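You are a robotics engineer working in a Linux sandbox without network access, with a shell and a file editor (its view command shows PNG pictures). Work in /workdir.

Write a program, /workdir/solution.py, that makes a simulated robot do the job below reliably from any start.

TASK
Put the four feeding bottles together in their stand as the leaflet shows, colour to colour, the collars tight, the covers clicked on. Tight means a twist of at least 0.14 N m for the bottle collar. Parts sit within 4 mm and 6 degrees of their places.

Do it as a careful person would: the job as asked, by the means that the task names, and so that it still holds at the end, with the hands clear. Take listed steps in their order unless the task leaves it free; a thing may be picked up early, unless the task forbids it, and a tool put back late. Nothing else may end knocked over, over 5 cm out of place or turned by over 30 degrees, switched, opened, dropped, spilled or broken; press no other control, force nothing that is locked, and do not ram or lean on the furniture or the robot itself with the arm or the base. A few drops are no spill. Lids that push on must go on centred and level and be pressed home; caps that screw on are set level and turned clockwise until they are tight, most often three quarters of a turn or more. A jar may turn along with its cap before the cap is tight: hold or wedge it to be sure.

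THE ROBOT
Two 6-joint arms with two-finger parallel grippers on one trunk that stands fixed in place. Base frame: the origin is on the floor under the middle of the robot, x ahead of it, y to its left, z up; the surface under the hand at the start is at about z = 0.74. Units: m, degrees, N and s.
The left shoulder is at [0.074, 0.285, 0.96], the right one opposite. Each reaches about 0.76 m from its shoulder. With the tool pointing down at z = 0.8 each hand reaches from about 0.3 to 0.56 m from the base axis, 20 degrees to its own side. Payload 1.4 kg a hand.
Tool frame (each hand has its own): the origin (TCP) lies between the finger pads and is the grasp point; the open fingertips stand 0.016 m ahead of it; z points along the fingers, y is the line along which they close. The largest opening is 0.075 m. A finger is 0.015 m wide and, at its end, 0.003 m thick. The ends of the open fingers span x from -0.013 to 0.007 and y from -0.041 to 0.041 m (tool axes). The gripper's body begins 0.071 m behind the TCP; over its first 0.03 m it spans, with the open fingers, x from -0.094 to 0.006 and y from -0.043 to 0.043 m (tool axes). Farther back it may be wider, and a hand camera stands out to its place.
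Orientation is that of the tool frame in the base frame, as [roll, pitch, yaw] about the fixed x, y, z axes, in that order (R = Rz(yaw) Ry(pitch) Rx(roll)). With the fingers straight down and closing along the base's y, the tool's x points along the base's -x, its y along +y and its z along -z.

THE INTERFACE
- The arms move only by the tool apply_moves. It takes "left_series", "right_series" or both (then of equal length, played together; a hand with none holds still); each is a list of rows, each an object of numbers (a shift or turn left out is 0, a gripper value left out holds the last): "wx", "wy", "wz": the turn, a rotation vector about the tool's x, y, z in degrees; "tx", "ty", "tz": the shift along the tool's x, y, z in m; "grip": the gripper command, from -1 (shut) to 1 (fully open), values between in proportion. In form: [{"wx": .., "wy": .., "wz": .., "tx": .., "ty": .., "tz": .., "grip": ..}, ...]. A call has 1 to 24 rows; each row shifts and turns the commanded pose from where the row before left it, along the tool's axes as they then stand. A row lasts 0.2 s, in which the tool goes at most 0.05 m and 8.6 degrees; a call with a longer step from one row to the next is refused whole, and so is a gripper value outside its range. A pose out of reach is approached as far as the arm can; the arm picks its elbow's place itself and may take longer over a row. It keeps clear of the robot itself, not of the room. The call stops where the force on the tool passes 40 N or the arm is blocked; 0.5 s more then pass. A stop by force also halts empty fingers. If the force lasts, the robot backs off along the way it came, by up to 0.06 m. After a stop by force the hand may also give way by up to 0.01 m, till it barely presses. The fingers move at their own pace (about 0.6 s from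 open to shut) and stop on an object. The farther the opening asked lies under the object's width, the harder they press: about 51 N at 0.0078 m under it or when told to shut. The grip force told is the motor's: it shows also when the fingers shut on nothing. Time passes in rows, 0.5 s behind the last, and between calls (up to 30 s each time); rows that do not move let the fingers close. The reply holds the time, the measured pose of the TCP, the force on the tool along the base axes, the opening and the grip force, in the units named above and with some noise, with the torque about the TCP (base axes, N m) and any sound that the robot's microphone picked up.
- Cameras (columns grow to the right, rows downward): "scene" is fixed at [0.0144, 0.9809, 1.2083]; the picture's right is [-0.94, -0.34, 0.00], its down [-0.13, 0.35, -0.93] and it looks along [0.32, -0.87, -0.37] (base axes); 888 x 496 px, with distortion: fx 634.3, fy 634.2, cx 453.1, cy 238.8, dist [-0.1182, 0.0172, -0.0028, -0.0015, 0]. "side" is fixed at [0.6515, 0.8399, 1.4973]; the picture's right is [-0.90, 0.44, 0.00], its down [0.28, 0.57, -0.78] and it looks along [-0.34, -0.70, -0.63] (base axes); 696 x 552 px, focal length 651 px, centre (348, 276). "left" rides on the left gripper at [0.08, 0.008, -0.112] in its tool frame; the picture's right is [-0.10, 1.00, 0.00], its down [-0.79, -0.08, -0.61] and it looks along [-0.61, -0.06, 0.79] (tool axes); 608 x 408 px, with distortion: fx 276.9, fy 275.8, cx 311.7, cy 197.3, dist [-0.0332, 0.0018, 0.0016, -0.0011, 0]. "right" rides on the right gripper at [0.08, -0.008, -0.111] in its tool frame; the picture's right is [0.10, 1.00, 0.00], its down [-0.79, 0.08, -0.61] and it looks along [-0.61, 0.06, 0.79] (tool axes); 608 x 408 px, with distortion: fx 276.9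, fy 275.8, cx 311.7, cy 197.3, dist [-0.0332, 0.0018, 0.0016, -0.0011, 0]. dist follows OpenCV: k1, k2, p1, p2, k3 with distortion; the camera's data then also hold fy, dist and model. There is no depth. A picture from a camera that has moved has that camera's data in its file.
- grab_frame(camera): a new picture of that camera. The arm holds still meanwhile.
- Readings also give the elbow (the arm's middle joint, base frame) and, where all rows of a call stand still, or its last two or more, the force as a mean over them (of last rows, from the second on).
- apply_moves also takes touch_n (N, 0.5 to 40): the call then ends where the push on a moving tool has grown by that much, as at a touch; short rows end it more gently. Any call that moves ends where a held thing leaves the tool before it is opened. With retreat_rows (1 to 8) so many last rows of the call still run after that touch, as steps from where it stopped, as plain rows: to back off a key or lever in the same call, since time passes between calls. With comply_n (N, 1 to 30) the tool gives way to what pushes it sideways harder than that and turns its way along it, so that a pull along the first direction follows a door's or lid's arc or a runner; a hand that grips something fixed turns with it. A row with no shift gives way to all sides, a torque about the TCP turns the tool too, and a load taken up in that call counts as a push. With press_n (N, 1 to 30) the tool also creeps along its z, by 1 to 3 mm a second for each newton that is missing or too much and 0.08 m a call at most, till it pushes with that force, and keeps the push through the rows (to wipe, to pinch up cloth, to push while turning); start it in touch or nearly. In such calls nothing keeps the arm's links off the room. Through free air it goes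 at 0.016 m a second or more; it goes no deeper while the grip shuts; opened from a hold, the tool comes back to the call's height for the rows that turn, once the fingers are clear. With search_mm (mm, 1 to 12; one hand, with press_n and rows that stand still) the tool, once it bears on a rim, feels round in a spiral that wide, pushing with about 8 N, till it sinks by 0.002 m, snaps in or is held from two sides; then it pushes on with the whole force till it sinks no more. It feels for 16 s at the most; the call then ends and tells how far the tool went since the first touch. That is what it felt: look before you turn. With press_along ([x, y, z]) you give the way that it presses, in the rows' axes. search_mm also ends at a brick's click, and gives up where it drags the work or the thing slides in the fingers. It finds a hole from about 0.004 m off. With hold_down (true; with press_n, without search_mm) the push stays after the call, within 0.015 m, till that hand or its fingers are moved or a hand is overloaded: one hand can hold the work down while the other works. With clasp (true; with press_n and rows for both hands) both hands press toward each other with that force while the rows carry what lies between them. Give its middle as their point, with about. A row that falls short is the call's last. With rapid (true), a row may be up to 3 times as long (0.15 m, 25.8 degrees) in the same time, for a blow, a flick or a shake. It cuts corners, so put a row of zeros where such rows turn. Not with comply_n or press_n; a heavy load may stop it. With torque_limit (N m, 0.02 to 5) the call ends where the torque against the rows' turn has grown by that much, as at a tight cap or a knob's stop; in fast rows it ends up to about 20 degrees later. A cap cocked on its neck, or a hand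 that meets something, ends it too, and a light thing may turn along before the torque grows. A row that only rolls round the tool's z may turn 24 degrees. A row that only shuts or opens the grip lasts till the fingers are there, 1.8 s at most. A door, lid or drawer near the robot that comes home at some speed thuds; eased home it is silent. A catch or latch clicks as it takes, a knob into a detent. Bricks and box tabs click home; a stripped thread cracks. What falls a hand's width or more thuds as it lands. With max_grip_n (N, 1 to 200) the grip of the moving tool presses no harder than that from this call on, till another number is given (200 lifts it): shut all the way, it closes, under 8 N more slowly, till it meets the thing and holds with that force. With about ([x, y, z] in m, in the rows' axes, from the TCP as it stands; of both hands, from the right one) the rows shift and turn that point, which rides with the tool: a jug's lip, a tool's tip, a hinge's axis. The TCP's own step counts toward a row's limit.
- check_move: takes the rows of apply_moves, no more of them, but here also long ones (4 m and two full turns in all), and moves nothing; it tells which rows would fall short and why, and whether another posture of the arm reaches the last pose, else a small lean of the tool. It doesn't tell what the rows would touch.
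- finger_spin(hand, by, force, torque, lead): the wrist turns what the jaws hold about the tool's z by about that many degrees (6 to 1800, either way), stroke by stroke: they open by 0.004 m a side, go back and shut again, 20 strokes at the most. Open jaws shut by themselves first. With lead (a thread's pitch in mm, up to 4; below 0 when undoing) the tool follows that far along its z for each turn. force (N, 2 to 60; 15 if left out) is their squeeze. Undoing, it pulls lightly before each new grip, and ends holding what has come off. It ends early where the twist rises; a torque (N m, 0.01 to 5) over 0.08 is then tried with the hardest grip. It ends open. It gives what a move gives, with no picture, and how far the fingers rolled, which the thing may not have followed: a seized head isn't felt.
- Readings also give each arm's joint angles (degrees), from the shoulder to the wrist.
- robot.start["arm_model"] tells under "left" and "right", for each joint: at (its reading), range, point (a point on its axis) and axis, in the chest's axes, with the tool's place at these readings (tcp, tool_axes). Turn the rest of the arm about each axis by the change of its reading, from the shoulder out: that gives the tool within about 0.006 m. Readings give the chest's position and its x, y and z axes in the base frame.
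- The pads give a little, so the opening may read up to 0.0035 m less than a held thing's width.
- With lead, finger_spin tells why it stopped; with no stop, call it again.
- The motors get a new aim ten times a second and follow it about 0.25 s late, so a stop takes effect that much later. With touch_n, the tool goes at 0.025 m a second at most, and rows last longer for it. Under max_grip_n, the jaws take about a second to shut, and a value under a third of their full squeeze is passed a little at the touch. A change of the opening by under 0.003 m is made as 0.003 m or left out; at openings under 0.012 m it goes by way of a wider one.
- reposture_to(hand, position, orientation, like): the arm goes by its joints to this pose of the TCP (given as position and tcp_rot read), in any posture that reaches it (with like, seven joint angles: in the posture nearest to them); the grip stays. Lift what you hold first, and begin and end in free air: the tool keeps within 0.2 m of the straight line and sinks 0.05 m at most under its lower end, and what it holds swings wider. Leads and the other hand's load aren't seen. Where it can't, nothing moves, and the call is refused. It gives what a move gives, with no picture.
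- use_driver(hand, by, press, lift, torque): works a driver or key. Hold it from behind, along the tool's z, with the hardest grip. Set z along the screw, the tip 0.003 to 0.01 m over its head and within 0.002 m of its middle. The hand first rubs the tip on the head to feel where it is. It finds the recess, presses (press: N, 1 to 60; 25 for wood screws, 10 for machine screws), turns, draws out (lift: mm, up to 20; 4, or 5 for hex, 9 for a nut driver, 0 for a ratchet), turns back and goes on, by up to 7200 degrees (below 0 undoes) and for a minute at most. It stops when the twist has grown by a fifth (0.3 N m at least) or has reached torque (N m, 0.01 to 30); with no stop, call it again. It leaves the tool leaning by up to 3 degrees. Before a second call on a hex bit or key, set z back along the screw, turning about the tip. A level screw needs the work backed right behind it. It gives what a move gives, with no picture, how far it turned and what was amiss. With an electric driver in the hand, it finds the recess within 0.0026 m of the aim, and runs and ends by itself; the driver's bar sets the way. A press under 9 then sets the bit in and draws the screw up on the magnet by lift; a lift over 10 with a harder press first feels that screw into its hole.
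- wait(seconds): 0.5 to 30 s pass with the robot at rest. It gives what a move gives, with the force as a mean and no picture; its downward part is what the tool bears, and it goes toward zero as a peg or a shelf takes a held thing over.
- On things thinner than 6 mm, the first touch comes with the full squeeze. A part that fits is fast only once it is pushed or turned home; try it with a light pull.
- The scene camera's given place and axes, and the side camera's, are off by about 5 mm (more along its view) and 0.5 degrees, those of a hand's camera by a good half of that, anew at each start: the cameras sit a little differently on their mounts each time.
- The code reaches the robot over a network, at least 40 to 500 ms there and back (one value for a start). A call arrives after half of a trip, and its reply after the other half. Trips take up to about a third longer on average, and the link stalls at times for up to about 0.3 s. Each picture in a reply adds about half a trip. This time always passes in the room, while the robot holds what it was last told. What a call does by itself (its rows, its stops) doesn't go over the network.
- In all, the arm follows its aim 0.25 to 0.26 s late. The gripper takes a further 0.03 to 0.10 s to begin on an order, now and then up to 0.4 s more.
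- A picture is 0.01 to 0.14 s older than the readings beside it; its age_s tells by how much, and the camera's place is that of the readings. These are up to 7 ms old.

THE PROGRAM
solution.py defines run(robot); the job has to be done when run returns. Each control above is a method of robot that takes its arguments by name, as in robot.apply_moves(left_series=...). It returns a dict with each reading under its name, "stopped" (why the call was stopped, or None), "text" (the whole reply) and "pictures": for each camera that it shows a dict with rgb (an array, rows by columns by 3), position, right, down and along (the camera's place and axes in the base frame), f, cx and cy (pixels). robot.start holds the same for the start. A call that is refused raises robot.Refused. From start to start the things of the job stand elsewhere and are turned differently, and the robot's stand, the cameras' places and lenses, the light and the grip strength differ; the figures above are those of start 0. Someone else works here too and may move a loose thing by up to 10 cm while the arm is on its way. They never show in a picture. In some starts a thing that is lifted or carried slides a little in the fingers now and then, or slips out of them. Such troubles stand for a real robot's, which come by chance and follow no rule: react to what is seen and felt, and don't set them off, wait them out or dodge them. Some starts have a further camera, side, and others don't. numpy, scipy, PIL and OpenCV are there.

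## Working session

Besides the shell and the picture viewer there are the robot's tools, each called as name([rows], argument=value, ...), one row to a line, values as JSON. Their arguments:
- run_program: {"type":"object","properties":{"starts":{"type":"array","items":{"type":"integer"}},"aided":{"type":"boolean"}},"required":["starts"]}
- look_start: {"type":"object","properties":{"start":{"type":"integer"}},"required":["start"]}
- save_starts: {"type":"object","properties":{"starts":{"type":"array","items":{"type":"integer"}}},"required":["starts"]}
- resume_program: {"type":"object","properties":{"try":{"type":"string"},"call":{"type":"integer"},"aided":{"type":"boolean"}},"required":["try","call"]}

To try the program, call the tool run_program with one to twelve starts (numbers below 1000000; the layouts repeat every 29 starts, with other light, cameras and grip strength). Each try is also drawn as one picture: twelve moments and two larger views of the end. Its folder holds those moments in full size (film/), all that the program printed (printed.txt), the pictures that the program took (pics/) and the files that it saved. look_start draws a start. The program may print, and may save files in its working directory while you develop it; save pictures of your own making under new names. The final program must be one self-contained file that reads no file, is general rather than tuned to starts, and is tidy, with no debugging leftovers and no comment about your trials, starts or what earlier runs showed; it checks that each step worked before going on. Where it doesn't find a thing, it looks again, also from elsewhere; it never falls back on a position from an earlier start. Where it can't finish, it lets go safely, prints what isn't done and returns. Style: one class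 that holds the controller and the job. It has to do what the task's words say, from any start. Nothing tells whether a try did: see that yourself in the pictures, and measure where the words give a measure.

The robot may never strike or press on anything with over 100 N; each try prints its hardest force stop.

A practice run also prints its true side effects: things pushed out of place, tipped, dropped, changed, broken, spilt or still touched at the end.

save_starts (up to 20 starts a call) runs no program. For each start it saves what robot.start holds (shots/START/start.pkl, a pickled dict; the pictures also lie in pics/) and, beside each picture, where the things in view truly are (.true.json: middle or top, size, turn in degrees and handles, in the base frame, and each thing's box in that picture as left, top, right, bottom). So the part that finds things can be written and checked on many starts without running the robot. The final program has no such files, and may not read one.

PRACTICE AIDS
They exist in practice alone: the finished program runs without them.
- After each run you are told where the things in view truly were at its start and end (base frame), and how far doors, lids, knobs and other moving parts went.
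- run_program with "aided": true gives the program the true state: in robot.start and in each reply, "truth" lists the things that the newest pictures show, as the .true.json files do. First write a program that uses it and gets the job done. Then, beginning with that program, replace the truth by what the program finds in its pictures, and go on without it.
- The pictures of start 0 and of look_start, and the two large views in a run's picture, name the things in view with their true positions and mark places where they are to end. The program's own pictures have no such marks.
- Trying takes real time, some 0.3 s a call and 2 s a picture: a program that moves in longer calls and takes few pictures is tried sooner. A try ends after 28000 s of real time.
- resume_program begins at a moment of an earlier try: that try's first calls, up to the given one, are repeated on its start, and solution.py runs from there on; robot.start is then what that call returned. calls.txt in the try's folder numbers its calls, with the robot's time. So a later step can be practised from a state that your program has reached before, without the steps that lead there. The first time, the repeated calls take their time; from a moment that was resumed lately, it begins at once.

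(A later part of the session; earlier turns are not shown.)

run_program(starts=[35,37,41,31,40,51,30,55,50,53], aided=true)

```text
start 35: the program crashed; ended at 2500 s after 1548 calls; force stops 0; side effects: none; picture: runs/028_start35/film.png
truly, at the start (base frame, m): bottle stand middle [0.591, 0.083, 0.758], turned -91.0 degrees; feeding bottle middle [0.468, 0.106, 0.802], turned 31.0 degrees; vent tube middle [0.37, 0.208, 0.751], turned 135.0 degrees; latex teat middle [0.214, -0.132, 0.76], turned -142.0 degrees; feeding bottle middle [0.354, 0.04, 0.802], turned 73.0 degrees; vent tube middle [0.383, 0.136, 0.751], turned 96.0 degrees; latex teat middle [0.257, -0.392, 0.76], turned -165.0 degrees; feeding bottle middle [0.267, 0.305, 0.802], turned -73.0 degrees; vent tube middle [0.331, -0.142, 0.751], turned 63.0 degrees; latex teat middle [0.348, -0.075, 0.76], turned 74.0 degrees; feeding bottle middle [0.612, 0.369, 0.802], turned -163.0 degrees; vent tube middle [0.483, -0.014, 0.751], turned 2.0 degrees; latex teat middle [0.347, -0.323, 0.76], turned 7.0 degrees; bottle collar middle [0.508, -0.158, 0.75], turned 161.0 degrees; teat cover middle [0.591, -0.314, 0.765], turned -37.0 degrees; bottle collar middle [0.493, -0.552, 0.75], turned -140.0 degrees
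truly, at the end (base frame, m): bottle stand middle [0.594, 0.084, 0.758], turned -91.0 degrees; feeding bottle middle [0.601, 0.219, 0.81], turned 108.0 degrees; vent tube middle [0.602, 0.219, 0.831], turned -163.0 degrees; latex teat middle [0.6, 0.129, 0.894], turned -132.0 degrees; feeding bottle middle [0.599, 0.128, 0.81], turned -37.0 degrees; vent tube middle [0.599, 0.129, 0.831], turned -49.0 degrees; latex teat middle [0.596, -0.051, 0.894], turned 16.0 degrees; feeding bottle middle [0.596, 0.04, 0.81], turned -8.0 degrees; vent tube middle [0.595, -0.05, 0.831], turned 151.0 degrees; latex teat middle [0.601, 0.219, 0.894], turned -138.0 degrees; feeding bottle middle [0.595, -0.051, 0.81], turned -160.0 degrees; vent tube middle [0.596, 0.04, 0.831], turned -99.0 degrees; latex teat middle [0.596, 0.04, 0.894], turned -107.0 degrees; bottle collar middle [0.601, 0.219, 0.87], turned 109.0 degrees; teat cover middle [0.601, 0.219, 0.896], turned 41.0 degrees; bottle collar middle [0.599, 0.128, 0.87], turned 169.0 degrees
The teat for the pink ring: it does not go down on its place.
The teat for the green ring: the teat does not sit in its place.
The collar for the pink ring: it does not go down on its place.
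The collar for the pink ring: it does not go down on its place.
The cover for the blue ring: the hand cannot put it there.
The cover for the blue ring: the right hand does not get to its place.
The cover for the blue ring: the cover does not sit in its place.
The cover for the yellow ring: the hand cannot put it there.
The cover for the yellow ring: the hand cannot put it there.
The cover for the yellow ring: it does not go down on its place.
The cover for the blue ring: it is not where it was.
Traceback (most recent call last):
  File "solution.py", line 5, in run
    guarded(J,J.run);J.log('END t %.0f cpu %.0f pics %d calls %d'%(J.robot.t,time.process_time(),J.npic,J.robot.n),'not done',[J.nm(p) for p in J.parts[4:] if not p.done])
    ~~~~~~~^^^^^^^^^
  File "/workdir/lib/dev.py", line 81, in guarded
    try: f()
         ~^^
  File "/workdir/lib/job.py", line 1722, in run
    self.work()
    ~~~~~~~~~^^
  File "/workdir/lib/job.py", line 1701, in work
    self.advance(part)
    ~~~~~~~~~~~~^^^^^^
  File "/workdir/lib/dev.py", line 38, in advance
    if s.robot.t>s.cap: raise SystemError('cap')
                        ^^^^^^^^^^^^^^^^^^^^^^^^
SystemError: cap

start 37: the program ran to its end; ended at 2427 s after 1374 calls; force stops 0; side effects: none; picture: runs/028_start37/film.png
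truly, at the start (base frame, m): bottle stand middle [0.516, 0.044, 0.758], turned -91.0 degrees; feeding bottle middle [0.502, 0.504, 0.802], turned 113.0 degrees; vent tube middle [0.411, 0.199, 0.755], turned -26.0 degrees; latex teat middle [0.435, -0.3, 0.76], turned 120.0 degrees; feeding bottle middle [0.415, 0.421, 0.802], turned 43.0 degrees; vent tube middle [0.619, 0.158, 0.751], turned 91.0 degrees; latex teat middle [0.72, -0.053, 0.76], turned -128.0 degrees; feeding bottle middle [0.655, 0.35, 0.802], turned 130.0 degrees; vent tube middle [0.329, 0.146, 0.755], turned -65.0 degrees; latex teat middle [0.412, -0.096, 0.76], turned 46.0 degrees; feeding bottle middle [0.478, 0.309, 0.802], turned -86.0 degrees; vent tube middle [0.628, 0.251, 0.751], turned 20.0 degrees; latex teat middle [0.369, -0.013, 0.76], turned 101.0 degrees; bottle collar middle [0.685, -0.165, 0.75], turned 60.0 degrees; teat cover middle [0.545, -0.387, 0.765], turned -67.0 degrees; bottle collar middle [0.678, 0.034, 0.75], turned -41.0 degrees
truly, at the end (base frame, m): bottle stand middle [0.518, 0.045, 0.758], turned -91.0 degrees; feeding bottle middle [0.525, 0.181, 0.81], turned -66.0 degrees; vent tube middle [0.52, -0.089, 0.831], turned 66.0 degrees; latex teat middle [0.52, -0.089, 0.894], turned -17.0 degrees; feeding bottle middle [0.524, 0.09, 0.81], turned 171.0 degrees; vent tube middle [0.52, 0.002, 0.831], turned 61.0 degrees; latex teat middle [0.525, 0.09, 0.894], turned 107.0 degrees; feeding bottle middle [0.521, 0.001, 0.81], turned -8.0 degrees; vent tube middle [0.524, 0.09, 0.831], turned -51.0 degrees; latex teat middle [0.521, 0.002, 0.894], turned -89.0 degrees; feeding bottle middle [0.521, -0.09, 0.81], turned 76.0 degrees; vent tube middle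 [0.525, 0.181, 0.831], turned -57.0 degrees; latex teat middle [0.525, 0.181, 0.894], turned -25.0 degrees; bottle collar middle [0.525, 0.181, 0.87], turned 98.0 degrees; teat cover middle [0.525, 0.181, 0.896], turned 2.0 degrees; bottle collar middle [0.524, 0.09, 0.87], turned 18.0 degrees
The teat for the yellow ring: it does not show in the fingers.
The collar for the pink ring: the right arm was stopped: stopped in row 1 (right hand): the held thing left the tool; the commanded pose is now the measured one.
The cover for the pink ring: the hand cannot put it there.
The cover for the pink ring: the hand cannot put it there.
The cover for the pink ring: the hand cannot put it there.
The cover for the yellow ring: the fingers have missed it.
The cover for the yellow ring: no hand can get it to its place.
The cover for the yellow ring: no hand can get it to its place.
The cover for the pink ring: it is not where it was.
The cover for the yellow ring: no hand can get it to its place.
The cover for the yellow ring: no hand can get it to its place.
The cover for the yellow ring: no hand can get it to its place.
The cover for the yellow ring: no hand can get it to its place.
The cover for the yellow ring: no hand can get it to its place.
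The cover for the yellow ring: no hand can get it to its place.
Not done: a yellow cover.

start 41: the program ran to its end; ended at 1747 s after 1221 calls; force stops 0; side effects: none; picture: runs/028_start41/film.png
truly, at the start (base frame, m): bottle stand middle [0.548, 0.015, 0.758], turned 88.0 degrees; feeding bottle middle [0.491, 0.292, 0.802], turned -86.0 degrees; vent tube middle [0.284, 0.319, 0.751], turned -123.0 degrees; latex teat middle [0.343, -0.35, 0.76], turned 84.0 degrees; feeding bottle middle [0.412, 0.306, 0.802], turned 174.0 degrees; vent tube middle [0.422, 0.202, 0.751], turned 3.0 degrees; latex teat middle [0.434, 0.002, 0.76], turned 26.0 degrees; feeding bottle middle [0.461, 0.391, 0.802], turned 45.0 degrees; vent tube middle [0.395, 0.054, 0.751], turned 112.0 degrees; latex teat middle [0.288, -0.345, 0.76], turned 6.0 degrees; feeding bottle middle [0.314, 0.483, 0.802], turned -127.0 degrees; vent tube middle [0.219, -0.172, 0.751], turned 176.0 degrees; latex teat middle [0.249, -0.22, 0.76], turned 95.0 degrees; bottle collar middle [0.437, -0.322, 0.75], turned -98.0 degrees; teat cover middle [0.404, -0.18, 0.765], turned 170.0 degrees; bottle collar middle [0.322, -0.508, 0.75], turned 101.0 degrees
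truly, at the end (base frame, m): bottle stand middle [0.557, 0.017, 0.758], turned 89.0 degrees; feeding bottle middle [0.551, -0.118, 0.81], turned 133.0 degrees; vent tube middle [0.555, 0.153, 0.831], turned -98.0 degrees; latex teat middle [0.552, -0.119, 0.894], turned 8.0 degrees; feeding bottle middle [0.553, -0.028, 0.81], turned 59.0 degrees; vent tube middle [0.553, 0.061, 0.831], turned -62.0 degrees; latex teat middle [0.555, 0.153, 0.894], turned -113.0 degrees; feeding bottle middle [0.553, 0.062, 0.81], turned -166.0 degrees; vent tube middle [0.554, -0.028, 0.831], turned 11.0 degrees; latex teat middle [0.554, -0.028, 0.894], turned -96.0 degrees; feeding bottle middle [0.555, 0.152, 0.81], turned 108.0 degrees; vent tube middle [0.552, -0.118, 0.831], turned -42.0 degrees; latex teat middle [0.553, 0.061, 0.894], turned 37.0 degrees; bottle collar middle [0.551, -0.118, 0.87], turned -30.0 degrees; teat cover middle [0.551, -0.118, 0.896], turned 170.0 degrees; bottle collar middle [0.553, -0.028, 0.87], turned -123.0 degrees
The bottle for the green ring: the left arm was stopped: stopped in row 6 (left hand): the held thing left the tool; the commanded pose is now the measured one.
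The cover for the green ring: the hand cannot put it there.
The cover for the green ring: the hand cannot put it there.
The cover for the green ring: the hand cannot put it there.
All four bottles are put together.

start 31: the program ran to its end; ended at 1791 s after 1077 calls; force stops 5, the hardest at 40 N; side effects: feed yellow teat on the floor; feed green hood on the floor; picture: runs/028_start31/film.png
truly, at the start (base frame, m): bottle stand middle [0.488, 0.067, 0.758], turned -83.0 degrees; feeding bottle middle [0.497, 0.523, 0.802], turned 11.0 degrees; vent tube middle [0.357, 0.058, 0.751], turned 148.0 degrees; latex teat middle [0.385, 0.278, 0.76], turned -90.0 degrees; feeding bottle middle [0.432, 0.349, 0.802], turned 82.0 degrees; vent tube middle [0.357, 0.338, 0.751], turned -147.0 degrees; latex teat middle [0.562, -0.152, 0.76], turned 174.0 degrees; feeding bottle middle [0.61, 0.367, 0.802], turned -27.0 degrees; vent tube middle [0.658, 0.284, 0.751], turned -93.0 degrees; latex teat middle [0.303, -0.374, 0.76], turned -10.0 degrees; feeding bottle middle [0.374, 0.444, 0.802], turned -87.0 degrees; vent tube middle [0.613, 0.006, 0.751], turned 68.0 degrees; latex teat middle [0.742, -0.169, 0.76], turned -61.0 degrees; bottle collar middle [0.387, -0.265, 0.75], turned 88.0 degrees; teat cover middle [0.637, -0.125, 0.765], turned 1.0 degrees; bottle collar middle [0.281, -0.186, 0.75], turned 100.0 degrees
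truly, at the end (base frame, m): bottle stand middle [0.461, -0.447, 0.758], turned -64.0 degrees; feeding bottle middle [0.405, -0.323, 0.81], turned -86.0 degrees; vent tube middle [0.523, -0.565, 0.831], turned 37.0 degrees; latex teat middle [0.384, 0.038, 0.76], turned -34.0 degrees; feeding bottle middle [0.444, -0.405, 0.81], turned -4.0 degrees; vent tube middle [0.405, -0.323, 0.831], turned 61.0 degrees; latex teat middle [0.515, 0.384, 0.751], turned -142.0 degrees; feeding bottle middle [0.484, -0.485, 0.81], turned -54.0 degrees; vent tube middle [0.444, -0.405, 0.831], turned 141.0 degrees; latex teat middle [-1.03, -1.625, 0.011], turned -88.0 degrees; feeding bottle middle [0.524, -0.565, 0.81], turned -153.0 degrees; vent tube middle [0.484, -0.485, 0.831], turned 119.0 degrees; latex teat middle [0.674, -0.463, 0.751], turned 98.0 degrees; bottle collar middle [0.322, -0.321, 0.75], turned 9.0 degrees; teat cover middle [0.637, -0.125, 0.765], turned 1.0 degrees; bottle collar middle [0.281, -0.186, 0.75], turned 100.0 degrees
nnot put it there.
The left hand is not free yet: the left hand does not get to its place.
The teat for the blue ring: it is not where it was.
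The teat for the yellow ring: it does not go down on its place.
The teat for the yellow ring: it is nowhere to be seen.
The teat for the blue ring: the left hand does not get to its place.
The teat for the blue ring: it is not where it was.
The teat for the blue ring: it is not where it was.
The teat for the yellow ring: it is nowhere to be seen.
The teat for the blue ring: it does not show in the fingers.
The teat for the blue ring: the hand cannot put it there.
The left hand is not free yet: the hand cannot put it there.
The teat for the blue ring: it does not show in the fingers.
The collar for the pink ring: the left arm was stopped: stopped in row 6 (left hand): the arm was blocked (hand on something outside); the commanded pose is now the measured one.
The collar for the pink ring: it is not where it was.
The collar for the pink ring: it is not where it was.
The collar for the green ring: it is not where it was.
The collar for the green ring: it is nowhere to be seen.
The collar for the pink ring: it is not where it was.
The collar for the pink ring: the right arm was stopped: stopped in row 3 (right hand): the force on the tool passed its limit at 40 N (the readings are from after the stop); the commanded pose is now the measured one.
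The collar for the pink ring: the right arm was stopped: stopped in row 4 (right hand): the force on the tool passed its limit at 40 N (the readings are from after the stop); the commanded pose is now the measured one.
The collar for the green ring: it is nowhere to be seen.
The collar for the pink ring: the right arm was stopped: stopped in row 4 (right hand): the force on the tool passed its limit at 40 N (the readings are from after the stop); the commanded pose is now the measured one.
The collar for the pink ring: the right arm was stopped: stopped in row 3 (right hand): the force on the tool passed its limit at 40 N (the readings are from after the stop); the commanded pose is now the measured one.
The collar for the pink ring: the right arm was stopped: stopped in row 4 (right hand): the force on the tool passed its limit at 40 N (the readings are from after the stop); the commanded pose is now the measured one.
Not done: a yellow teat, a yellow teat, a pink collar, a blue collar, a yellow collar, a green collar, a pink cover, a blue cover, a yellow cover, a green cover.

start 40: the program ran to its end; ended at 2197 s after 1458 calls; force stops 0; side effects: none; picture: runs/028_start40/film.png
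truly, at the start (base frame, m): bottle stand middle [0.465, -0.042, 0.758], turned -90.0 degrees; feeding bottle middle [0.315, 0.265, 0.802], turned 161.0 degrees; vent tube middle [0.376, 0.057, 0.759], turned 8.0 degrees; latex teat middle [0.353, -0.22, 0.76], turned 50.0 degrees; feeding bottle middle [0.537, 0.216, 0.802], turned -128.0 degrees; vent tube middle [0.599, 0.083, 0.751], turned -88.0 degrees; latex teat middle [0.276, -0.181, 0.76], turned -73.0 degrees; feeding bottle middle [0.456, 0.314, 0.802], turned -38.0 degrees; vent tube middle [0.547, -0.034, 0.751], turned 49.0 degrees; latex teat middle [0.355, -0.553, 0.76], turned -44.0 degrees; feeding bottle middle [0.719, 0.177, 0.802], turned 57.0 degrees; vent tube middle [0.605, 0.021, 0.751], turned -71.0 degrees; latex teat middle [0.361, -0.442, 0.76], turned -89.0 degrees; bottle collar middle [0.299, -0.468, 0.75], turned -160.0 degrees; teat cover middle [0.68, -0.556, 0.765], turned 91.0 degrees; bottle collar middle [0.443, -0.313, 0.75], turned -44.0 degrees
truly, at the end (base frame, m): bottle stand middle [0.465, -0.042, 0.758], turned -90.0 degrees; feeding bottle middle [0.467, 0.094, 0.81], turned 24.0 degrees; vent tube middle [0.467, 0.094, 0.831], turned -103.0 degrees; latex teat middle [0.47, 0.004, 0.894], turned -97.0 degrees; feeding bottle middle [0.47, 0.004, 0.81], turned 17.0 degrees; vent tube middle [0.47, 0.004, 0.831], turned 170.0 degrees; latex teat middle [0.467, 0.094, 0.894], turned -143.0 degrees; feeding bottle middle [0.469, -0.088, 0.81], turned -153.0 degrees; vent tube middle [0.47, -0.179, 0.831], turned -51.0 degrees; latex teat middle [0.469, -0.179, 0.894], turned -94.0 degrees; feeding bottle middle [0.469, -0.178, 0.81], turned -94.0 degrees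; vent tube middle [0.469, -0.088, 0.831], turned 87.0 degrees; latex teat middle [0.47, -0.088, 0.894], turned -96.0 degrees; bottle collar middle [0.467, 0.094, 0.87], turned 13.0 degrees; teat cover middle [0.467, 0.094, 0.896], turned 160.0 degrees; bottle collar middle [0.47, 0.004, 0.87], turned 13.0 degrees
The bottle for the pink ring: there is no room to set it down.
The right hand is not free yet: there is no room to set it down.
The vent for the blue ring: the hand cannot put it there.
The right hand is not free yet: there is no room to set it down.
The right hand is not free yet: there is no room to set it down.
The right hand is not free yet: there is no room to set it down.
The vent for the blue ring: the right arm was stopped: stopped in row 4 (right hand): the held thing left the tool; the commanded pose is now the measured one.
The vent for the blue ring: it is not where it was.
The vent for the blue ring: it does not go down on its place.
The left hand is not free yet: there is no room to set it down.
The left hand is not free yet: there is no room to set it down.
The left hand is not free yet: there is no room to set it down.
The teat for the green ring: it does not go down on its place.
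The teat for the pink ring: it does not go down on its place.
The collar for the pink ring: it does not go down on its place.
The collar for the green ring: it does not go down on its place.
The collar for the green ring: it does not go down on its place.
All four bottles are put together.

start 51: the program ran to its end; ended at 2029 s after 1209 calls; force stops 1, the hardest at 42 N; side effects: none; picture: runs/028_start51/film.png
truly, at the start (base frame, m): bottle stand middle [0.44, 0.033, 0.758], turned -90.0 degrees; feeding bottle middle [0.412, 0.493, 0.802], turned 90.0 degrees; vent tube middle [0.32, 0.506, 0.751], turned -10.0 degrees; latex teat middle [0.29, 0.01, 0.76], turned -180.0 degrees; feeding bottle middle [0.566, 0.144, 0.802], turned 53.0 degrees; vent tube middle [0.357, 0.097, 0.751], turned 142.0 degrees; latex teat middle [0.23, -0.014, 0.76], turned 25.0 degrees; feeding bottle middle [0.479, 0.369, 0.802], turned 11.0 degrees; vent tube middle [0.194, 0.272, 0.751], turned 82.0 degrees; latex teat middle [0.26, -0.274, 0.76], turned 38.0 degrees; feeding bottle middle [0.66, 0.409, 0.802], turned -83.0 degrees; vent tube middle [0.367, -0.026, 0.755], turned -92.0 degrees; latex teat middle [0.227, -0.077, 0.76], turned 113.0 degrees; bottle collar middle [0.343, -0.256, 0.75], turned 108.0 degrees; teat cover middle [0.552, 0.049, 0.765], turned 159.0 degrees; bottle collar middle [0.428, -0.315, 0.75], turned 2.0 degrees
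truly, at the end (base frame, m): bottle stand middle [0.443, 0.032, 0.758], turned -89.0 degrees; feeding bottle middle [0.446, 0.168, 0.81], turned -153.0 degrees; vent tube middle [0.447, 0.168, 0.831], turned -57.0 degrees; latex teat middle [0.447, 0.168, 0.894], turned 79.0 degrees; feeding bottle middle [0.446, 0.078, 0.81], turned -136.0 degrees; vent tube middle [0.447, -0.013, 0.831], turned 71.0 degrees; latex teat middle [0.446, 0.078, 0.894], turned -79.0 degrees; feeding bottle middle [0.447, -0.013, 0.81], turned -131.0 degrees; vent tube middle [0.446, 0.078, 0.831], turned -5.0 degrees; latex teat middle [0.447, -0.103, 0.894], turned -120.0 degrees; feeding bottle middle [0.448, -0.103, 0.81], turned 82.0 degrees; vent tube middle [0.447, -0.103, 0.831], turned 122.0 degrees; latex teat middle [0.447, -0.013, 0.894], turned 126.0 degrees; bottle collar middle [0.446, 0.168, 0.87], turned -155.0 degrees; teat cover middle [0.446, 0.168, 0.896], turned -142.0 degrees; bottle collar middle [0.446, 0.078, 0.87], turned 60.0 degrees
The vent for the pink ring: it does not go down on its place.
The vent for the yellow ring: the vent does not sit in its place.
The vent for the green ring: the left hand does not get to its place.
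The vent for the blue ring: the left arm was stopped: stopped in row 1 (left hand): the force on the tool passed its limit at 42 N (the readings are from after the stop); the commanded pose is now the measured one.
The cover for the green ring: it does not go down on its place.
All four bottles are put together.

start 30: the program ran to its end; ended at 2028 s after 1060 calls; force stops 0; side effects: none; picture: runs/028_start30/film.png
truly, at the start (base frame, m): bottle stand middle [0.426, -0.05, 0.758], turned -90.0 degrees; feeding bottle middle [0.639, 0.338, 0.802], turned -96.0 degrees; vent tube middle [0.211, 0.203, 0.75], turned 123.0 degrees; latex teat middle [0.279, -0.457, 0.76], turned 91.0 degrees; feeding bottle middle [0.609, 0.069, 0.802], turned 44.0 degrees; vent tube middle [0.556, -0.009, 0.751], turned 95.0 degrees; latex teat middle [0.315, -0.388, 0.76], turned -75.0 degrees; feeding bottle middle [0.46, 0.459, 0.802], turned 23.0 degrees; vent tube middle [0.551, 0.047, 0.751], turned -105.0 degrees; latex teat middle [0.277, -0.291, 0.76], turned 6.0 degrees; feeding bottle middle [0.48, 0.2, 0.802], turned 110.0 degrees; vent tube middle [0.195, -0.168, 0.751], turned 176.0 degrees; latex teat middle [0.406, -0.595, 0.76], turned -59.0 degrees; bottle collar middle [0.28, -0.205, 0.75], turned 126.0 degrees; teat cover middle [0.618, -0.181, 0.765], turned 101.0 degrees; bottle collar middle [0.464, -0.293, 0.75], turned 1.0 degrees
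truly, at the end (base frame, m): bottle stand middle [0.426, -0.05, 0.758], turned -90.0 degrees; feeding bottle middle [0.431, 0.085, 0.81], turned 108.0 degrees; vent tube middle [0.43, 0.085, 0.831], turned -94.0 degrees; latex teat middle [0.431, -0.095, 0.894], turned 27.0 degrees; feeding bottle middle [0.43, -0.006, 0.81], turned -123.0 degrees; vent tube middle [0.431, -0.095, 0.831], turned 121.0 degrees; latex teat middle [0.431, -0.006, 0.894], turned -136.0 degrees; feeding bottle middle [0.43, -0.095, 0.81], turned -167.0 degrees; vent tube middle [0.431, -0.006, 0.831], turned -114.0 degrees; latex teat middle [0.43, 0.085, 0.894], turned -80.0 degrees; feeding bottle middle [0.429, -0.185, 0.81], turned -30.0 degrees; vent tube middle [0.429, -0.185, 0.831], turned 6.0 degrees; latex teat middle [0.429, -0.185, 0.894], turned -149.0 degrees; bottle collar middle [0.431, 0.085, 0.87], turned -141.0 degrees; teat cover middle [0.431, 0.085, 0.896], turned 121.0 degrees; bottle collar middle [0.43, -0.006, 0.87], turned 102.0 degrees
The vent for the blue ring: it does not go down on its place.
The vent for the yellow ring: the fingers have missed it.
All four bottles are put together.

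start 55: the program ran to its end; ended at 2021 s after 1496 calls; force stops 0; side effects: none; picture: runs/028_start55/film.png
truly, at the start (base frame, m): bottle stand middle [0.477, -0.053, 0.758], turned 122.0 degrees; feeding bottle middle [0.468, 0.242, 0.802], turned 69.0 degrees; vent tube middle [0.259, 0.366, 0.751], turned 108.0 degrees; latex teat middle [0.234, -0.274, 0.76], turned -158.0 degrees; feeding bottle middle [0.384, 0.206, 0.802], turned 152.0 degrees; vent tube middle [0.428, 0.446, 0.751], turned 139.0 degrees; latex teat middle [0.222, -0.069, 0.76], turned -70.0 degrees; feeding bottle middle [0.379, 0.358, 0.802], turned 161.0 degrees; vent tube middle [0.196, 0.018, 0.749], turned -2.0 degrees; latex teat middle [0.468, -0.364, 0.76], turned -66.0 degrees; feeding bottle middle [0.516, 0.344, 0.802], turned 69.0 degrees; vent tube middle [0.204, 0.097, 0.751], turned -14.0 degrees; latex teat middle [0.47, -0.56, 0.76], turned -109.0 degrees; bottle collar middle [0.425, -0.434, 0.75], turned 168.0 degrees; teat cover middle [0.281, -0.151, 0.765], turned 37.0 degrees; bottle collar middle [0.484, -0.281, 0.75], turned -85.0 degrees
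truly, at the end (base frame, m): bottle stand middle [0.479, -0.053, 0.758], turned 122.0 degrees; feeding bottle middle [0.548, -0.169, 0.81], turned -122.0 degrees; vent tube middle [0.45, -0.016, 0.831], turned -38.0 degrees; latex teat middle [0.45, -0.016, 0.894], turned -168.0 degrees; feeding bottle middle [0.5, -0.093, 0.81], turned 132.0 degrees; vent tube middle [0.404, 0.058, 0.831], turned -56.0 degrees; latex teat middle [0.404, 0.058, 0.894], turned -170.0 degrees; feeding bottle middle [0.451, -0.016, 0.81], turned 31.0 degrees; vent tube middle [0.547, -0.168, 0.831], turned -158.0 degrees; latex teat middle [0.501, -0.093, 0.894], turned -31.0 degrees; feeding bottle middle [0.404, 0.059, 0.81], turned -136.0 degrees; vent tube middle [0.501, -0.093, 0.831], turned 73.0 degrees; latex teat middle [0.547, -0.168, 0.894], turned 125.0 degrees; bottle collar middle [0.548, -0.169, 0.87], turned -150.0 degrees; teat cover middle [0.548, -0.169, 0.896], turned -56.0 degrees; bottle collar middle [0.5, -0.093, 0.87], turned 139.0 degrees
The teat for the yellow ring: the teat does not sit in its place.
The cover for the yellow ring: it does not show in the fingers.
The cover for the yellow ring: it does not show in the fingers.
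The cover for the yellow ring: it does not show in the fingers.
The cover for the blue ring: the cover does not sit in its place.
The cover for the blue ring: it is not where it was.
The cover for the blue ring: it does not go down on its place.
The right hand is not free yet: the right hand does not get to its place.
The cover for the blue ring: it does not show in the fingers.
The cover for the blue ring: it has not clicked.
The cover for the blue ring: it has not clicked.
The cover for the yellow ring: it does not show in the fingers.
The cover for the yellow ring: it does not show in the fingers.
The cover for the yellow ring: it does not show in the fingers.
The cover for the blue ring: it has not clicked.
The cover for the blue ring: it has not clicked.
The cover for the blue ring: it has not clicked.
The cover for the yellow ring: it does not show in the fingers.
The cover for the yellow ring: it does not show in the fingers.
The cover for the yellow ring: it does not show in the fingers.
Not done: a blue cover, a yellow cover.

start 50: the program ran to its end; ended at 2097 s after 1230 calls; force stops 0; side effects: none; picture: runs/028_start50/film.png
truly, at the start (base frame, m): bottle stand middle [0.478, 0.128, 0.758], turned -91.0 degrees; feeding bottle middle [0.406, 0.361, 0.802], turned -62.0 degrees; vent tube middle [0.607, 0.291, 0.751], turned -42.0 degrees; latex teat middle [0.312, 0.116, 0.76], turned -142.0 degrees; feeding bottle middle [0.685, 0.478, 0.802], turned 165.0 degrees; vent tube middle [0.317, 0.51, 0.751], turned -115.0 degrees; latex teat middle [0.376, -0.011, 0.76], turned -123.0 degrees; feeding bottle middle [0.593, 0.499, 0.802], turned -9.0 degrees; vent tube middle [0.264, 0.294, 0.753], turned -71.0 degrees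; latex teat middle [0.381, 0.112, 0.76], turned -35.0 degrees; feeding bottle middle [0.591, 0.404, 0.802], turned -169.0 degrees; vent tube middle [0.305, 0.206, 0.755], turned 81.0 degrees; latex teat middle [0.7, -0.239, 0.76], turned -101.0 degrees; bottle collar middle [0.301, -0.365, 0.75], turned 71.0 degrees; teat cover middle [0.331, -0.237, 0.765], turned 162.0 degrees; bottle collar middle [0.6, 0.082, 0.75], turned -127.0 degrees
truly, at the end (base frame, m): bottle stand middle [0.478, 0.128, 0.758], turned -91.0 degrees; feeding bottle middle [0.484, 0.262, 0.81], turned -89.0 degrees; vent tube middle [0.483, 0.173, 0.831], turned -39.0 degrees; feeding bottle middle [0.482, 0.173, 0.81], turned 22.0 degrees; vent tube middle [0.484, 0.263, 0.831], turned 3.0 degrees; latex teat middle [0.48, 0.084, 0.894], turned 156.0 degrees; feeding bottle middle [0.481, 0.084, 0.81], turned -158.0 degrees; vent tube middle [0.48, 0.084, 0.831], turned -34.0 degrees; feeding bottle middle [0.48, -0.007, 0.81], turned -8.0 degrees; vent tube middle [0.48, -0.008, 0.831], turned 100.0 degrees; latex teat middle [0.48, -0.008, 0.894], turned -175.0 degrees; bottle collar middle [0.484, 0.262, 0.87], turned -66.0 degrees; teat cover middle [0.484, 0.262, 0.896], turned -138.0 degrees; bottle collar middle [0.482, 0.173, 0.87], turned 72.0 degrees; teat cover middle [0.482, 0.173, 0.896], turned -59.0 degrees; bottle collar middle [0.481, 0.084, 0.87], turned 75.0 degrees
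The teat for the green ring: it does not show in the fingers.
The teat for the green ring: it does not show in the fingers.
The collar for the blue ring: it does not go down on its place.
All four bottles are put together.

start 53: the program ran to its end; ended at 1964 s after 1250 calls; force stops 0; side effects: none; picture: runs/028_start53/film.png
truly, at the start (base frame, m): bottle stand middle [0.452, 0.109, 0.758], turned -91.0 degrees; feeding bottle middle [0.603, 0.31, 0.802], turned -121.0 degrees; vent tube middle [0.261, 0.189, 0.751], turned -157.0 degrees; latex teat middle [0.669, 0.114, 0.76], turned -170.0 degrees; feeding bottle middle [0.484, 0.447, 0.802], turned -68.0 degrees; vent tube middle [0.371, 0.279, 0.751], turned -123.0 degrees; latex teat middle [0.512, -0.126, 0.76], turned -18.0 degrees; feeding bottle middle [0.506, 0.366, 0.802], turned 6.0 degrees; vent tube middle [0.382, 0.047, 0.755], turned -110.0 degrees; latex teat middle [0.372, -0.257, 0.76], turned -178.0 degrees; feeding bottle middle [0.391, 0.463, 0.802], turned -141.0 degrees; vent tube middle [0.315, 0.373, 0.755], turned -167.0 degrees; latex teat middle [0.317, -0.266, 0.76], turned -14.0 degrees; bottle collar middle [0.453, -0.321, 0.75], turned -122.0 degrees; teat cover middle [0.55, 0.116, 0.765], turned 45.0 degrees; bottle collar middle [0.575, -0.394, 0.75], turned -62.0 degrees
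truly, at the end (base frame, m): bottle stand middle [0.451, 0.109, 0.758], turned -91.0 degrees; feeding bottle middle [0.457, 0.245, 0.81], turned 116.0 degrees; vent tube middle [0.454, 0.066, 0.831], turned -25.0 degrees; latex teat middle [0.457, 0.245, 0.894], turned 117.0 degrees; feeding bottle middle [0.455, 0.155, 0.81], turned 79.0 degrees; vent tube middle [0.456, 0.155, 0.831], turned -143.0 degrees; latex teat middle [0.456, 0.155, 0.894], turned -131.0 degrees; feeding bottle middle [0.454, 0.066, 0.81], turned -153.0 degrees; vent tube middle [0.453, -0.027, 0.831], turned 29.0 degrees; latex teat middle [0.454, 0.066, 0.894], turned 117.0 degrees; feeding bottle middle [0.453, -0.026, 0.81], turned 56.0 degrees; vent tube middle [0.457, 0.245, 0.831], turned -56.0 degrees; latex teat middle [0.453, -0.027, 0.894], turned -122.0 degrees; bottle collar middle [0.457, 0.245, 0.87], turned -34.0 degrees; teat cover middle [0.457, 0.245, 0.896], turned 104.0 degrees; bottle collar middle [0.455, 0.155, 0.87], turned 63.0 degrees
The teat for the yellow ring: it does not go down on its place.
The right hand is not free yet: the hand cannot put it there.
The teat for the green ring: the teat does not sit in its place.
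The teat for the blue ring: the teat does not sit in its place.
The teat for the blue ring: it does not show in the fingers.
The teat for the pink ring: it does not show in the fingers.
The collar for the green ring: it does not show in the fingers.
All four bottles are put together.
```

```bash
cd /workdir; grep -nE "^STEP|^TROUBLE|PLAN|SLID|LOST|FOUND|stopped" runs/028_start31/log.txt | sed -E 's/look ([0-9]+) (#[0-9]+) .* (LOST|FOUND)/look \1 \2 \3/' | cut -c1-190 | head -64 | tail -42
```

```text
422: PLAN 2.5 teat3y right h15 z [ 0.17  0.3  -0.94] lean 20 None cpu 0.9
464:STEP teat0y ring blue setbacks 0 t 507 cpu 107 [ 552.13 -147.86  740.06] [0. 0. 1.]
465: PLAN 2.7 teat0y right h15 z [ 0.6   0.22 -0.77] lean 40 None cpu 1.1
475: HOLD teat0y [17.54 -0.48 13.99] [-99.47   2.62  -9.94] m0.58 s0.77 g21.8 SLID [-1.18 -0.09  2.79] 44
513:TROUBLE teat0y RuntimeError('the teat does not sit in its place') ['bring', 'verify', 'verify']
517:STEP teat0y ring blue setbacks 1 t 565 cpu 114 [475.87 116.62 874.34] [ 0. -0.  1.]
522:  look 100 #424 FOUND:teat0y[347. 160. 761.]
523: PLAN 7.2 teat0y left h15 z [ 0.   -0.48 -0.88] lean 90 None cpu 4.3
546: HOLD teat0y [15.89  0.61 -5.96] [-64.7   -0.6   76.25] m0.61 s0.63 g20.0 SLID [ 3.61  0.79 -4.4 ] 51
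547:TROUBLE teat0y RuntimeError('the hand cannot put it there') ['bring', 'put']
554: HOLD teat0y [21.38 -0.15 10.03] [-99.96  -0.72   2.89] m0.82 s0.75 g20.0 SLID [-0.11 -0.86  5.8 ] 48
595:STEP teat0y ring blue setbacks 2 t 648 cpu 127 [510.42 385.54 760.92] [ 0.64  0.68 -0.36]
596: PLAN 32.2 teat0y left h15 z [ 0.28 -0.64 -0.71] lean 90 None cpu 7.2
600:TROUBLE teat0y RuntimeError('it is not where it was') ['bring', 'pick']
605:STEP teat2y ring yellow setbacks 0 t 661 cpu 135 [ 733.78 -163.59  740.07] [0. 0. 1.]
606: PLAN 3.2 teat2y right h15 z [ 0.75  0.27 -0.61] lean 52 None cpu 0.5
638:TROUBLE teat2y RuntimeError('it does not go down on its place') ['bring', 'put']
660:  look 122 #535 LOST:teat2y[341.  39. 740.]
662:STEP teat2y ring yellow setbacks 1 t 713 cpu 144 [340.61  38.98 740.  ] [0. 0. 1.]
685:  look 132 #558 FOUND:teat2y[654.  34. 797.]
688:  look 133 #561 LOST:teat2y[654.  34. 797.]
729:TROUBLE teat2y RuntimeError('it is nowhere to be seen') []
734:STEP teat0y ring blue setbacks 3 t 867 cpu 176 [507.2  383.92 757.73] [ 0.63  0.7  -0.33]
735: PLAN 32.7 teat0y left h15 z [ 0.18 -0.55 -0.82] lean 90 None cpu 6.7
745:TROUBLE teat0y RuntimeError('the left hand does not get to its place') ['bring', 'pick', 'settle']
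750:STEP teat0y ring blue setbacks 4 t 891 cpu 185 [507.25 382.93 757.96] [ 0.64  0.69 -0.34]
751: PLAN 32.8 teat0y left h15 z [ 0.17 -0.55 -0.81] lean 90 None cpu 6.4
755:TROUBLE teat0y RuntimeError('it is not where it was') ['bring', 'pick']
760:STEP teat0y ring blue setbacks 5 t 904 cpu 193 [528.34 372.38 752.91] [ 0.2   0.91 -0.36]
761: PLAN 30.2 teat0y left h15 z [ 0.09 -0.39 -0.92] lean 90 None cpu 6.4
765:TROUBLE teat0y RuntimeError('it is not where it was') ['bring', 'pick']
770:STEP teat2y ring yellow setbacks 5 t 917 cpu 199 [654.27  33.66 796.83] [-0.91  0.24  0.34]
837:TROUBLE teat2y RuntimeError('it is nowhere to be seen') []
842:STEP teat0y ring blue setbacks 6 t 1084 cpu 248 [525.77 372.65 757.1 ] [ 0.18  0.92 -0.34]
843: PLAN 6.2 teat0y left h15 z [ 0.09 -0.44 -0.89] lean 85 None cpu 0.7
865:TROUBLE teat0y RuntimeError('it does not show in the fingers') ['bring', 'put', 'check_hold', 'check_hold']
888:STEP teat0y ring blue setbacks 7 t 1127 cpu 253 [506.32 372.18 756.34] [ 0.11  0.92 -0.37]
889: PLAN 8.8 teat0y left h15 z [-0.04 -0.37 -0.93] lean 90 None cpu 5.6
902: HOLD teat0y [18.41  0.02  8.06] [-99.9   -2.08  -3.96] m0.74 s0.71 g21.3 SLID [ 1.74 -0.29 -2.17] 3
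906: HOLD teat0y [14.16  0.08  1.81] [-96.84  -3.61  24.66] m0.55 s0.60 g21.3 SLID [-3.79 -0.17 -1.96] 17
907:TROUBLE teat0y RuntimeError('the hand cannot put it there') ['bring', 'put']
914: HOLD teat0y [22.93  0.09  5.63] [-99.99  -1.55  -0.19] m0.83 s0.76 g21.3 SLID [8.09 0.32 0.77] 16
```

```bash
cd /workdir; sed -n '466,512p' runs/028_start31/log.txt | sed -E 's/ T\[[^]]*\]//; s/_series//' | cut -c1-150; echo; grep -nE "^STEP|^TROUBLE|PLAN|SLID|LOST|FOUND|stopped" runs/028_start31/log.txt | sed -E 's/look ([0-9]+) (#[0-9]+) .* (LOST|FOUND)/look \1 \2 \3/' | cut -c1-150 | sed -n '65,80p'
```

```text
  #376 510.1 right=1 max_grip_n=200 [0.5082, -0.0611, 0.9475] [179.4, 30.8, -143.8] F[-1.0, 0.0, 0.6] g46.3/0
  #377 512.7 right=10 [0.5167, -0.1632, 0.8225] [178.7, 42.7, -164.1] F[0.5, 0.4, 0.5] g46.3/0
  look 90 #378 right riny100 ring96 boty93 botg98 venp6 teay88 teay95 covp90 covg40
  #379 514.6 right=4 [0.5404, -0.1561, 0.7901] [178.7, 42.3, -164.1] F[-2.5, -1.6, 0.8] g46.3/0
  look 91 #380 right riny88 ring93 boty100 botg87 venp58 teay81 teay83 covp92 covg51
  #381 516.1 right=2 [0.5556, -0.1503, 0.7716] [178.6, 42.8, -164.2] F[-2.5, -0.6, 0.5] g46.3/0
  #382 518.2 right=1 max_grip_n=6 [0.5571, -0.1494, 0.7723] [178.7, 43.1, -164.2] F[2.1, 0.5, -0.6] g22.4/8
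  #383 519.4 right=3 [0.5588, -0.15, 0.8005] [178.6, 43.2, -164.3] F[1.7, -0.4, -0.9] g21.8/6
  look 92 #384 right ring96 botg94 venp90 teay35 teay83 covp88 covg57
 HOLD teat0y [17.54 -0.48 13.99] [-99.47   2.62  -9.94] m0.58 s0.77 g21.8 SLID [-1.18 -0.09  2.79] 44
  #385 525.3 right=20 [0.4684, 0.1104, 0.9438] [119.3, 83.7, 158.3] F[-1.0, -1.7, 0.4] g21.8/5
  look 93 #386 right botp90 venp60 venp29 teay56 teay60
 HOLD teat0y [17.28 -0.11 14.53] [-99.42   2.73 -10.36] m0.56 s0.79 g21.8
  #387 527.0 right=1 [0.4717, 0.1102, 0.9462] [116.0, 83.8, 155.1] F[-2.1, -0.5, 0.2] g21.8/6
  #388 527.8 right=1 [0.4717, 0.1086, 0.9436] [117.3, 84.1, 155.8] F[0.9, 1.9, 0.9] g21.8/6
  #389 528.7 right=2 [0.4703, 0.1089, 0.9246] [120.3, 83.8, 159.3] F[0.1, -0.1, 2.3] g21.8/6
  look 94 #390 right botp92 botb85 venp22 venp76 venp47 teay53 teay64
 HOLD teat0y [17.06 -0.05 15.2 ] [-99.42   2.88 -10.33] m0.53 s0.79 g21.8
  #391 530.6 right=1 [0.4705, 0.1076, 0.9211] [120.8, 83.8, 159.4] F[-1.3, -0.6, 1.8] g21.8/6
  #392 531.4 right=1 [0.4706, 0.1071, 0.9221] [118.9, 83.6, 157.4] F[1.1, 1.9, -1.8] g21.8/6
  #393 532.2 right=1 [0.47, 0.1085, 0.924] [115.2, 83.8, 154.3] F[-0.5, -0.7, 0.2] g21.8/5
  #394 532.9 right=1 [0.4722, 0.1084, 0.9246] [117.7, 83.8, 156.3] F[-0.6, -0.6, -0.5] g21.8/6
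  #395 533.8 right=1 [0.4705, 0.1083, 0.9233] [118.4, 83.7, 157.1] F[1.1, 0.6, -0.7] g21.8/6
  #396 534.5 right=1 [0.4701, 0.1083, 0.9203] [113.8, 83.9, 152.6] F[-1.7, -1.2, 2.1] g21.8/5
  #397 535.3 right=1 [0.4717, 0.1086, 0.9203] [113.2, 84.1, 151.9] F[-0.7, -0.5, 1.6] g21.8/6
  #398 536.3 right=2 [0.4719, 0.1081, 0.9208] [115.8, 84.1, 154.5] F[-0.2, 0.0, -0.7] g21.8/5
  #399 537.5 right=1 max_grip_n=6 [0.4722, 0.1079, 0.9208] [115.8, 84.1, 154.4] F[-0.1, 1.1, -0.5] g24.7/0 heard: thud heard=thud
  #400 538.2 right=1 [0.4717, 0.1083, 0.9181] [112.0, 84.2, 150.7] F[-0.7, -1.6, 1.8] g24.7/0
  #401 539.2 right=1 [0.472, 0.1074, 0.9127] [117.0, 84.1, 155.7] F[-2.0, -1.7, 1.3] g24.7/0
  #402 540.0 right=1 [0.4711, 0.1078, 0.9072] [120.1, 83.9, 158.8] F[-0.2, -0.3, 1.4] g24.7/0
  #403 540.9 right=1 [0.4706, 0.1081, 0.9014] [120.4, 83.9, 159.1] F[-1.0, 0.7, 1.1] g24.7/0
  #404 541.8 right=2 [0.4711, 0.1077, 0.9017] [119.7, 84.0, 158.4] F[-0.2, 0.4, -0.6] g24.7/0
  #405 543.1 right=1 max_grip_n=6 [0.4708, 0.1082, 0.9005] [119.3, 84.0, 158.0] F[-0.7, -1.0, 1.3] g27.8/0
  #406 543.8 right=1 [0.4701, 0.1089, 0.8974] [116.6, 84.1, 155.4] F[-3.5, -3.4, 3.3] g27.8/0
  #407 544.8 right=2 [0.4712, 0.1079, 0.8985] [116.6, 84.1, 155.3] F[1.4, 1.6, -0.6] g27.8/0
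 LETGO teat0y [ 0.92  0.12 -9.64] [ -0.25  -0.16 100.  ]
  #408 545.7 right=1 max_grip_n=200 [0.4705, 0.1077, 0.8973] [119.4, 83.9, 158.1] F[0.9, 0.3, -1.1] g45.8/0
  #409 546.9 right=3 [0.4717, 0.1082, 0.9421] [120.4, 84.0, 159.1] F[-0.5, 0.2, -1.3] g45.8/0
  look 95 #410 right botp89 venp69 venp60 venp43 teay0 teay64
  #411 552.7 right=24 [0.2207, -0.5183, 1.0209] [179.9, 10.3, 125.0] F[-0.9, 2.4, -2.3] g45.8/0
  #412 556.7 left=17 [0.4784, 0.1106, 0.9748] [179.7, 25.0, 119.5] F[-6.0, 2.3, -2.9] g45.8/0
  look 96 #413 left rinb81 riny100 ring100 botb72 boty92 botg86 venp83 teay0 teay95 colp97 colb50 coly98 covp92 covy96 covg100
  #414 558.9 left=5 [0.479, 0.1488, 0.9654] [176.2, 43.2, 87.6] F[3.5, -0.1, 0.7] g45.8/0
  look 97 #415 left riny87 ring25 botb86 boty81 botg100 venp90 venp25 teay0 teay100 teay97 teay97 colp87 colb59 coly89 covp94 covy98 covg54
  #416 562.3 left=11 [0.4493, 0.1095, 0.971] [-175.9, 43.4, 166.7] F[-2.1, 2.7, -1.1] g45.8/0
  look 98 #417 left riny87 ring96 botb74 boty82 botg88 venp81 teay0 teay87 teay97 teay96 colg100 covp93 covg96
 VERIFY teat0y [ 0. -0.  0.] [  0.21  -0.12 100.  ] m0.00 s1.00

935:STEP teat0y ring blue setbacks 8 t 1174 cpu 262 [451.81 384.16 760.78] [ 0.6   0.72 -0.35]
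936: PLAN 6.6 teat0y left h15 z [ 0.01 -0.53 -0.85] lean 85 None cpu 2.3
957:TROUBLE teat0y RuntimeError('it does not show in the fingers') ['bring', 'put', 'check_hold', 'check_hold']
992:STEP collar0p ring pink setbacks 0 t 1230 cpu 273 [ 377.8  -262.04  739.95] [0. 0. 1.]
993: PLAN 3.1 collar0p left h11 z [ 0.34 -0.59 -0.74] lean 42 None cpu 1.3
997:  look 208 #819 FOUND:teat2y[567. -19. 788.]
1000:  #822 1249.5 left_series=6 [0.4153, -0.266, 0.8922] [178.3, 59.5, 122.0] F[-2.4, 9.9, 0.0] T[-0.02, -0.05, 0.04] g63.4/0 stops so far: 1 stopped
1001:TROUBLE collar0p RuntimeError('the left arm was stopped: stopped in row 6 (left hand): the arm was blocked (hand on something outside); the comma
1006:STEP collar0p ring pink setbacks 1 t 1253 cpu 277 [ 377.84 -262.07  739.95] [0. 0. 1.]
1007: PLAN 3.1 collar0p left h11 z [ 0.34 -0.59 -0.74] lean 42 None cpu 1.4
1010:  look 209 #828 LOST:cover3g[ 474. -238.  740.]
1011:TROUBLE collar0p RuntimeError('it is not where it was') ['bring', 'pick']
1016:STEP collar0p ring pink setbacks 2 t 1263 cpu 281 [ 333.56 -300.22  740.  ] [0. 0. 1.]
1017: PLAN 3.3 collar0p left h11 z [ 0.12 -0.7  -0.71] lean 45 None cpu 1.2
1020:  look 210 #834 LOST:collar3g[ 507. -330.  740.]
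1024:  look 211 #838 LOST:collar0p[ 334. -299.  740.]
```

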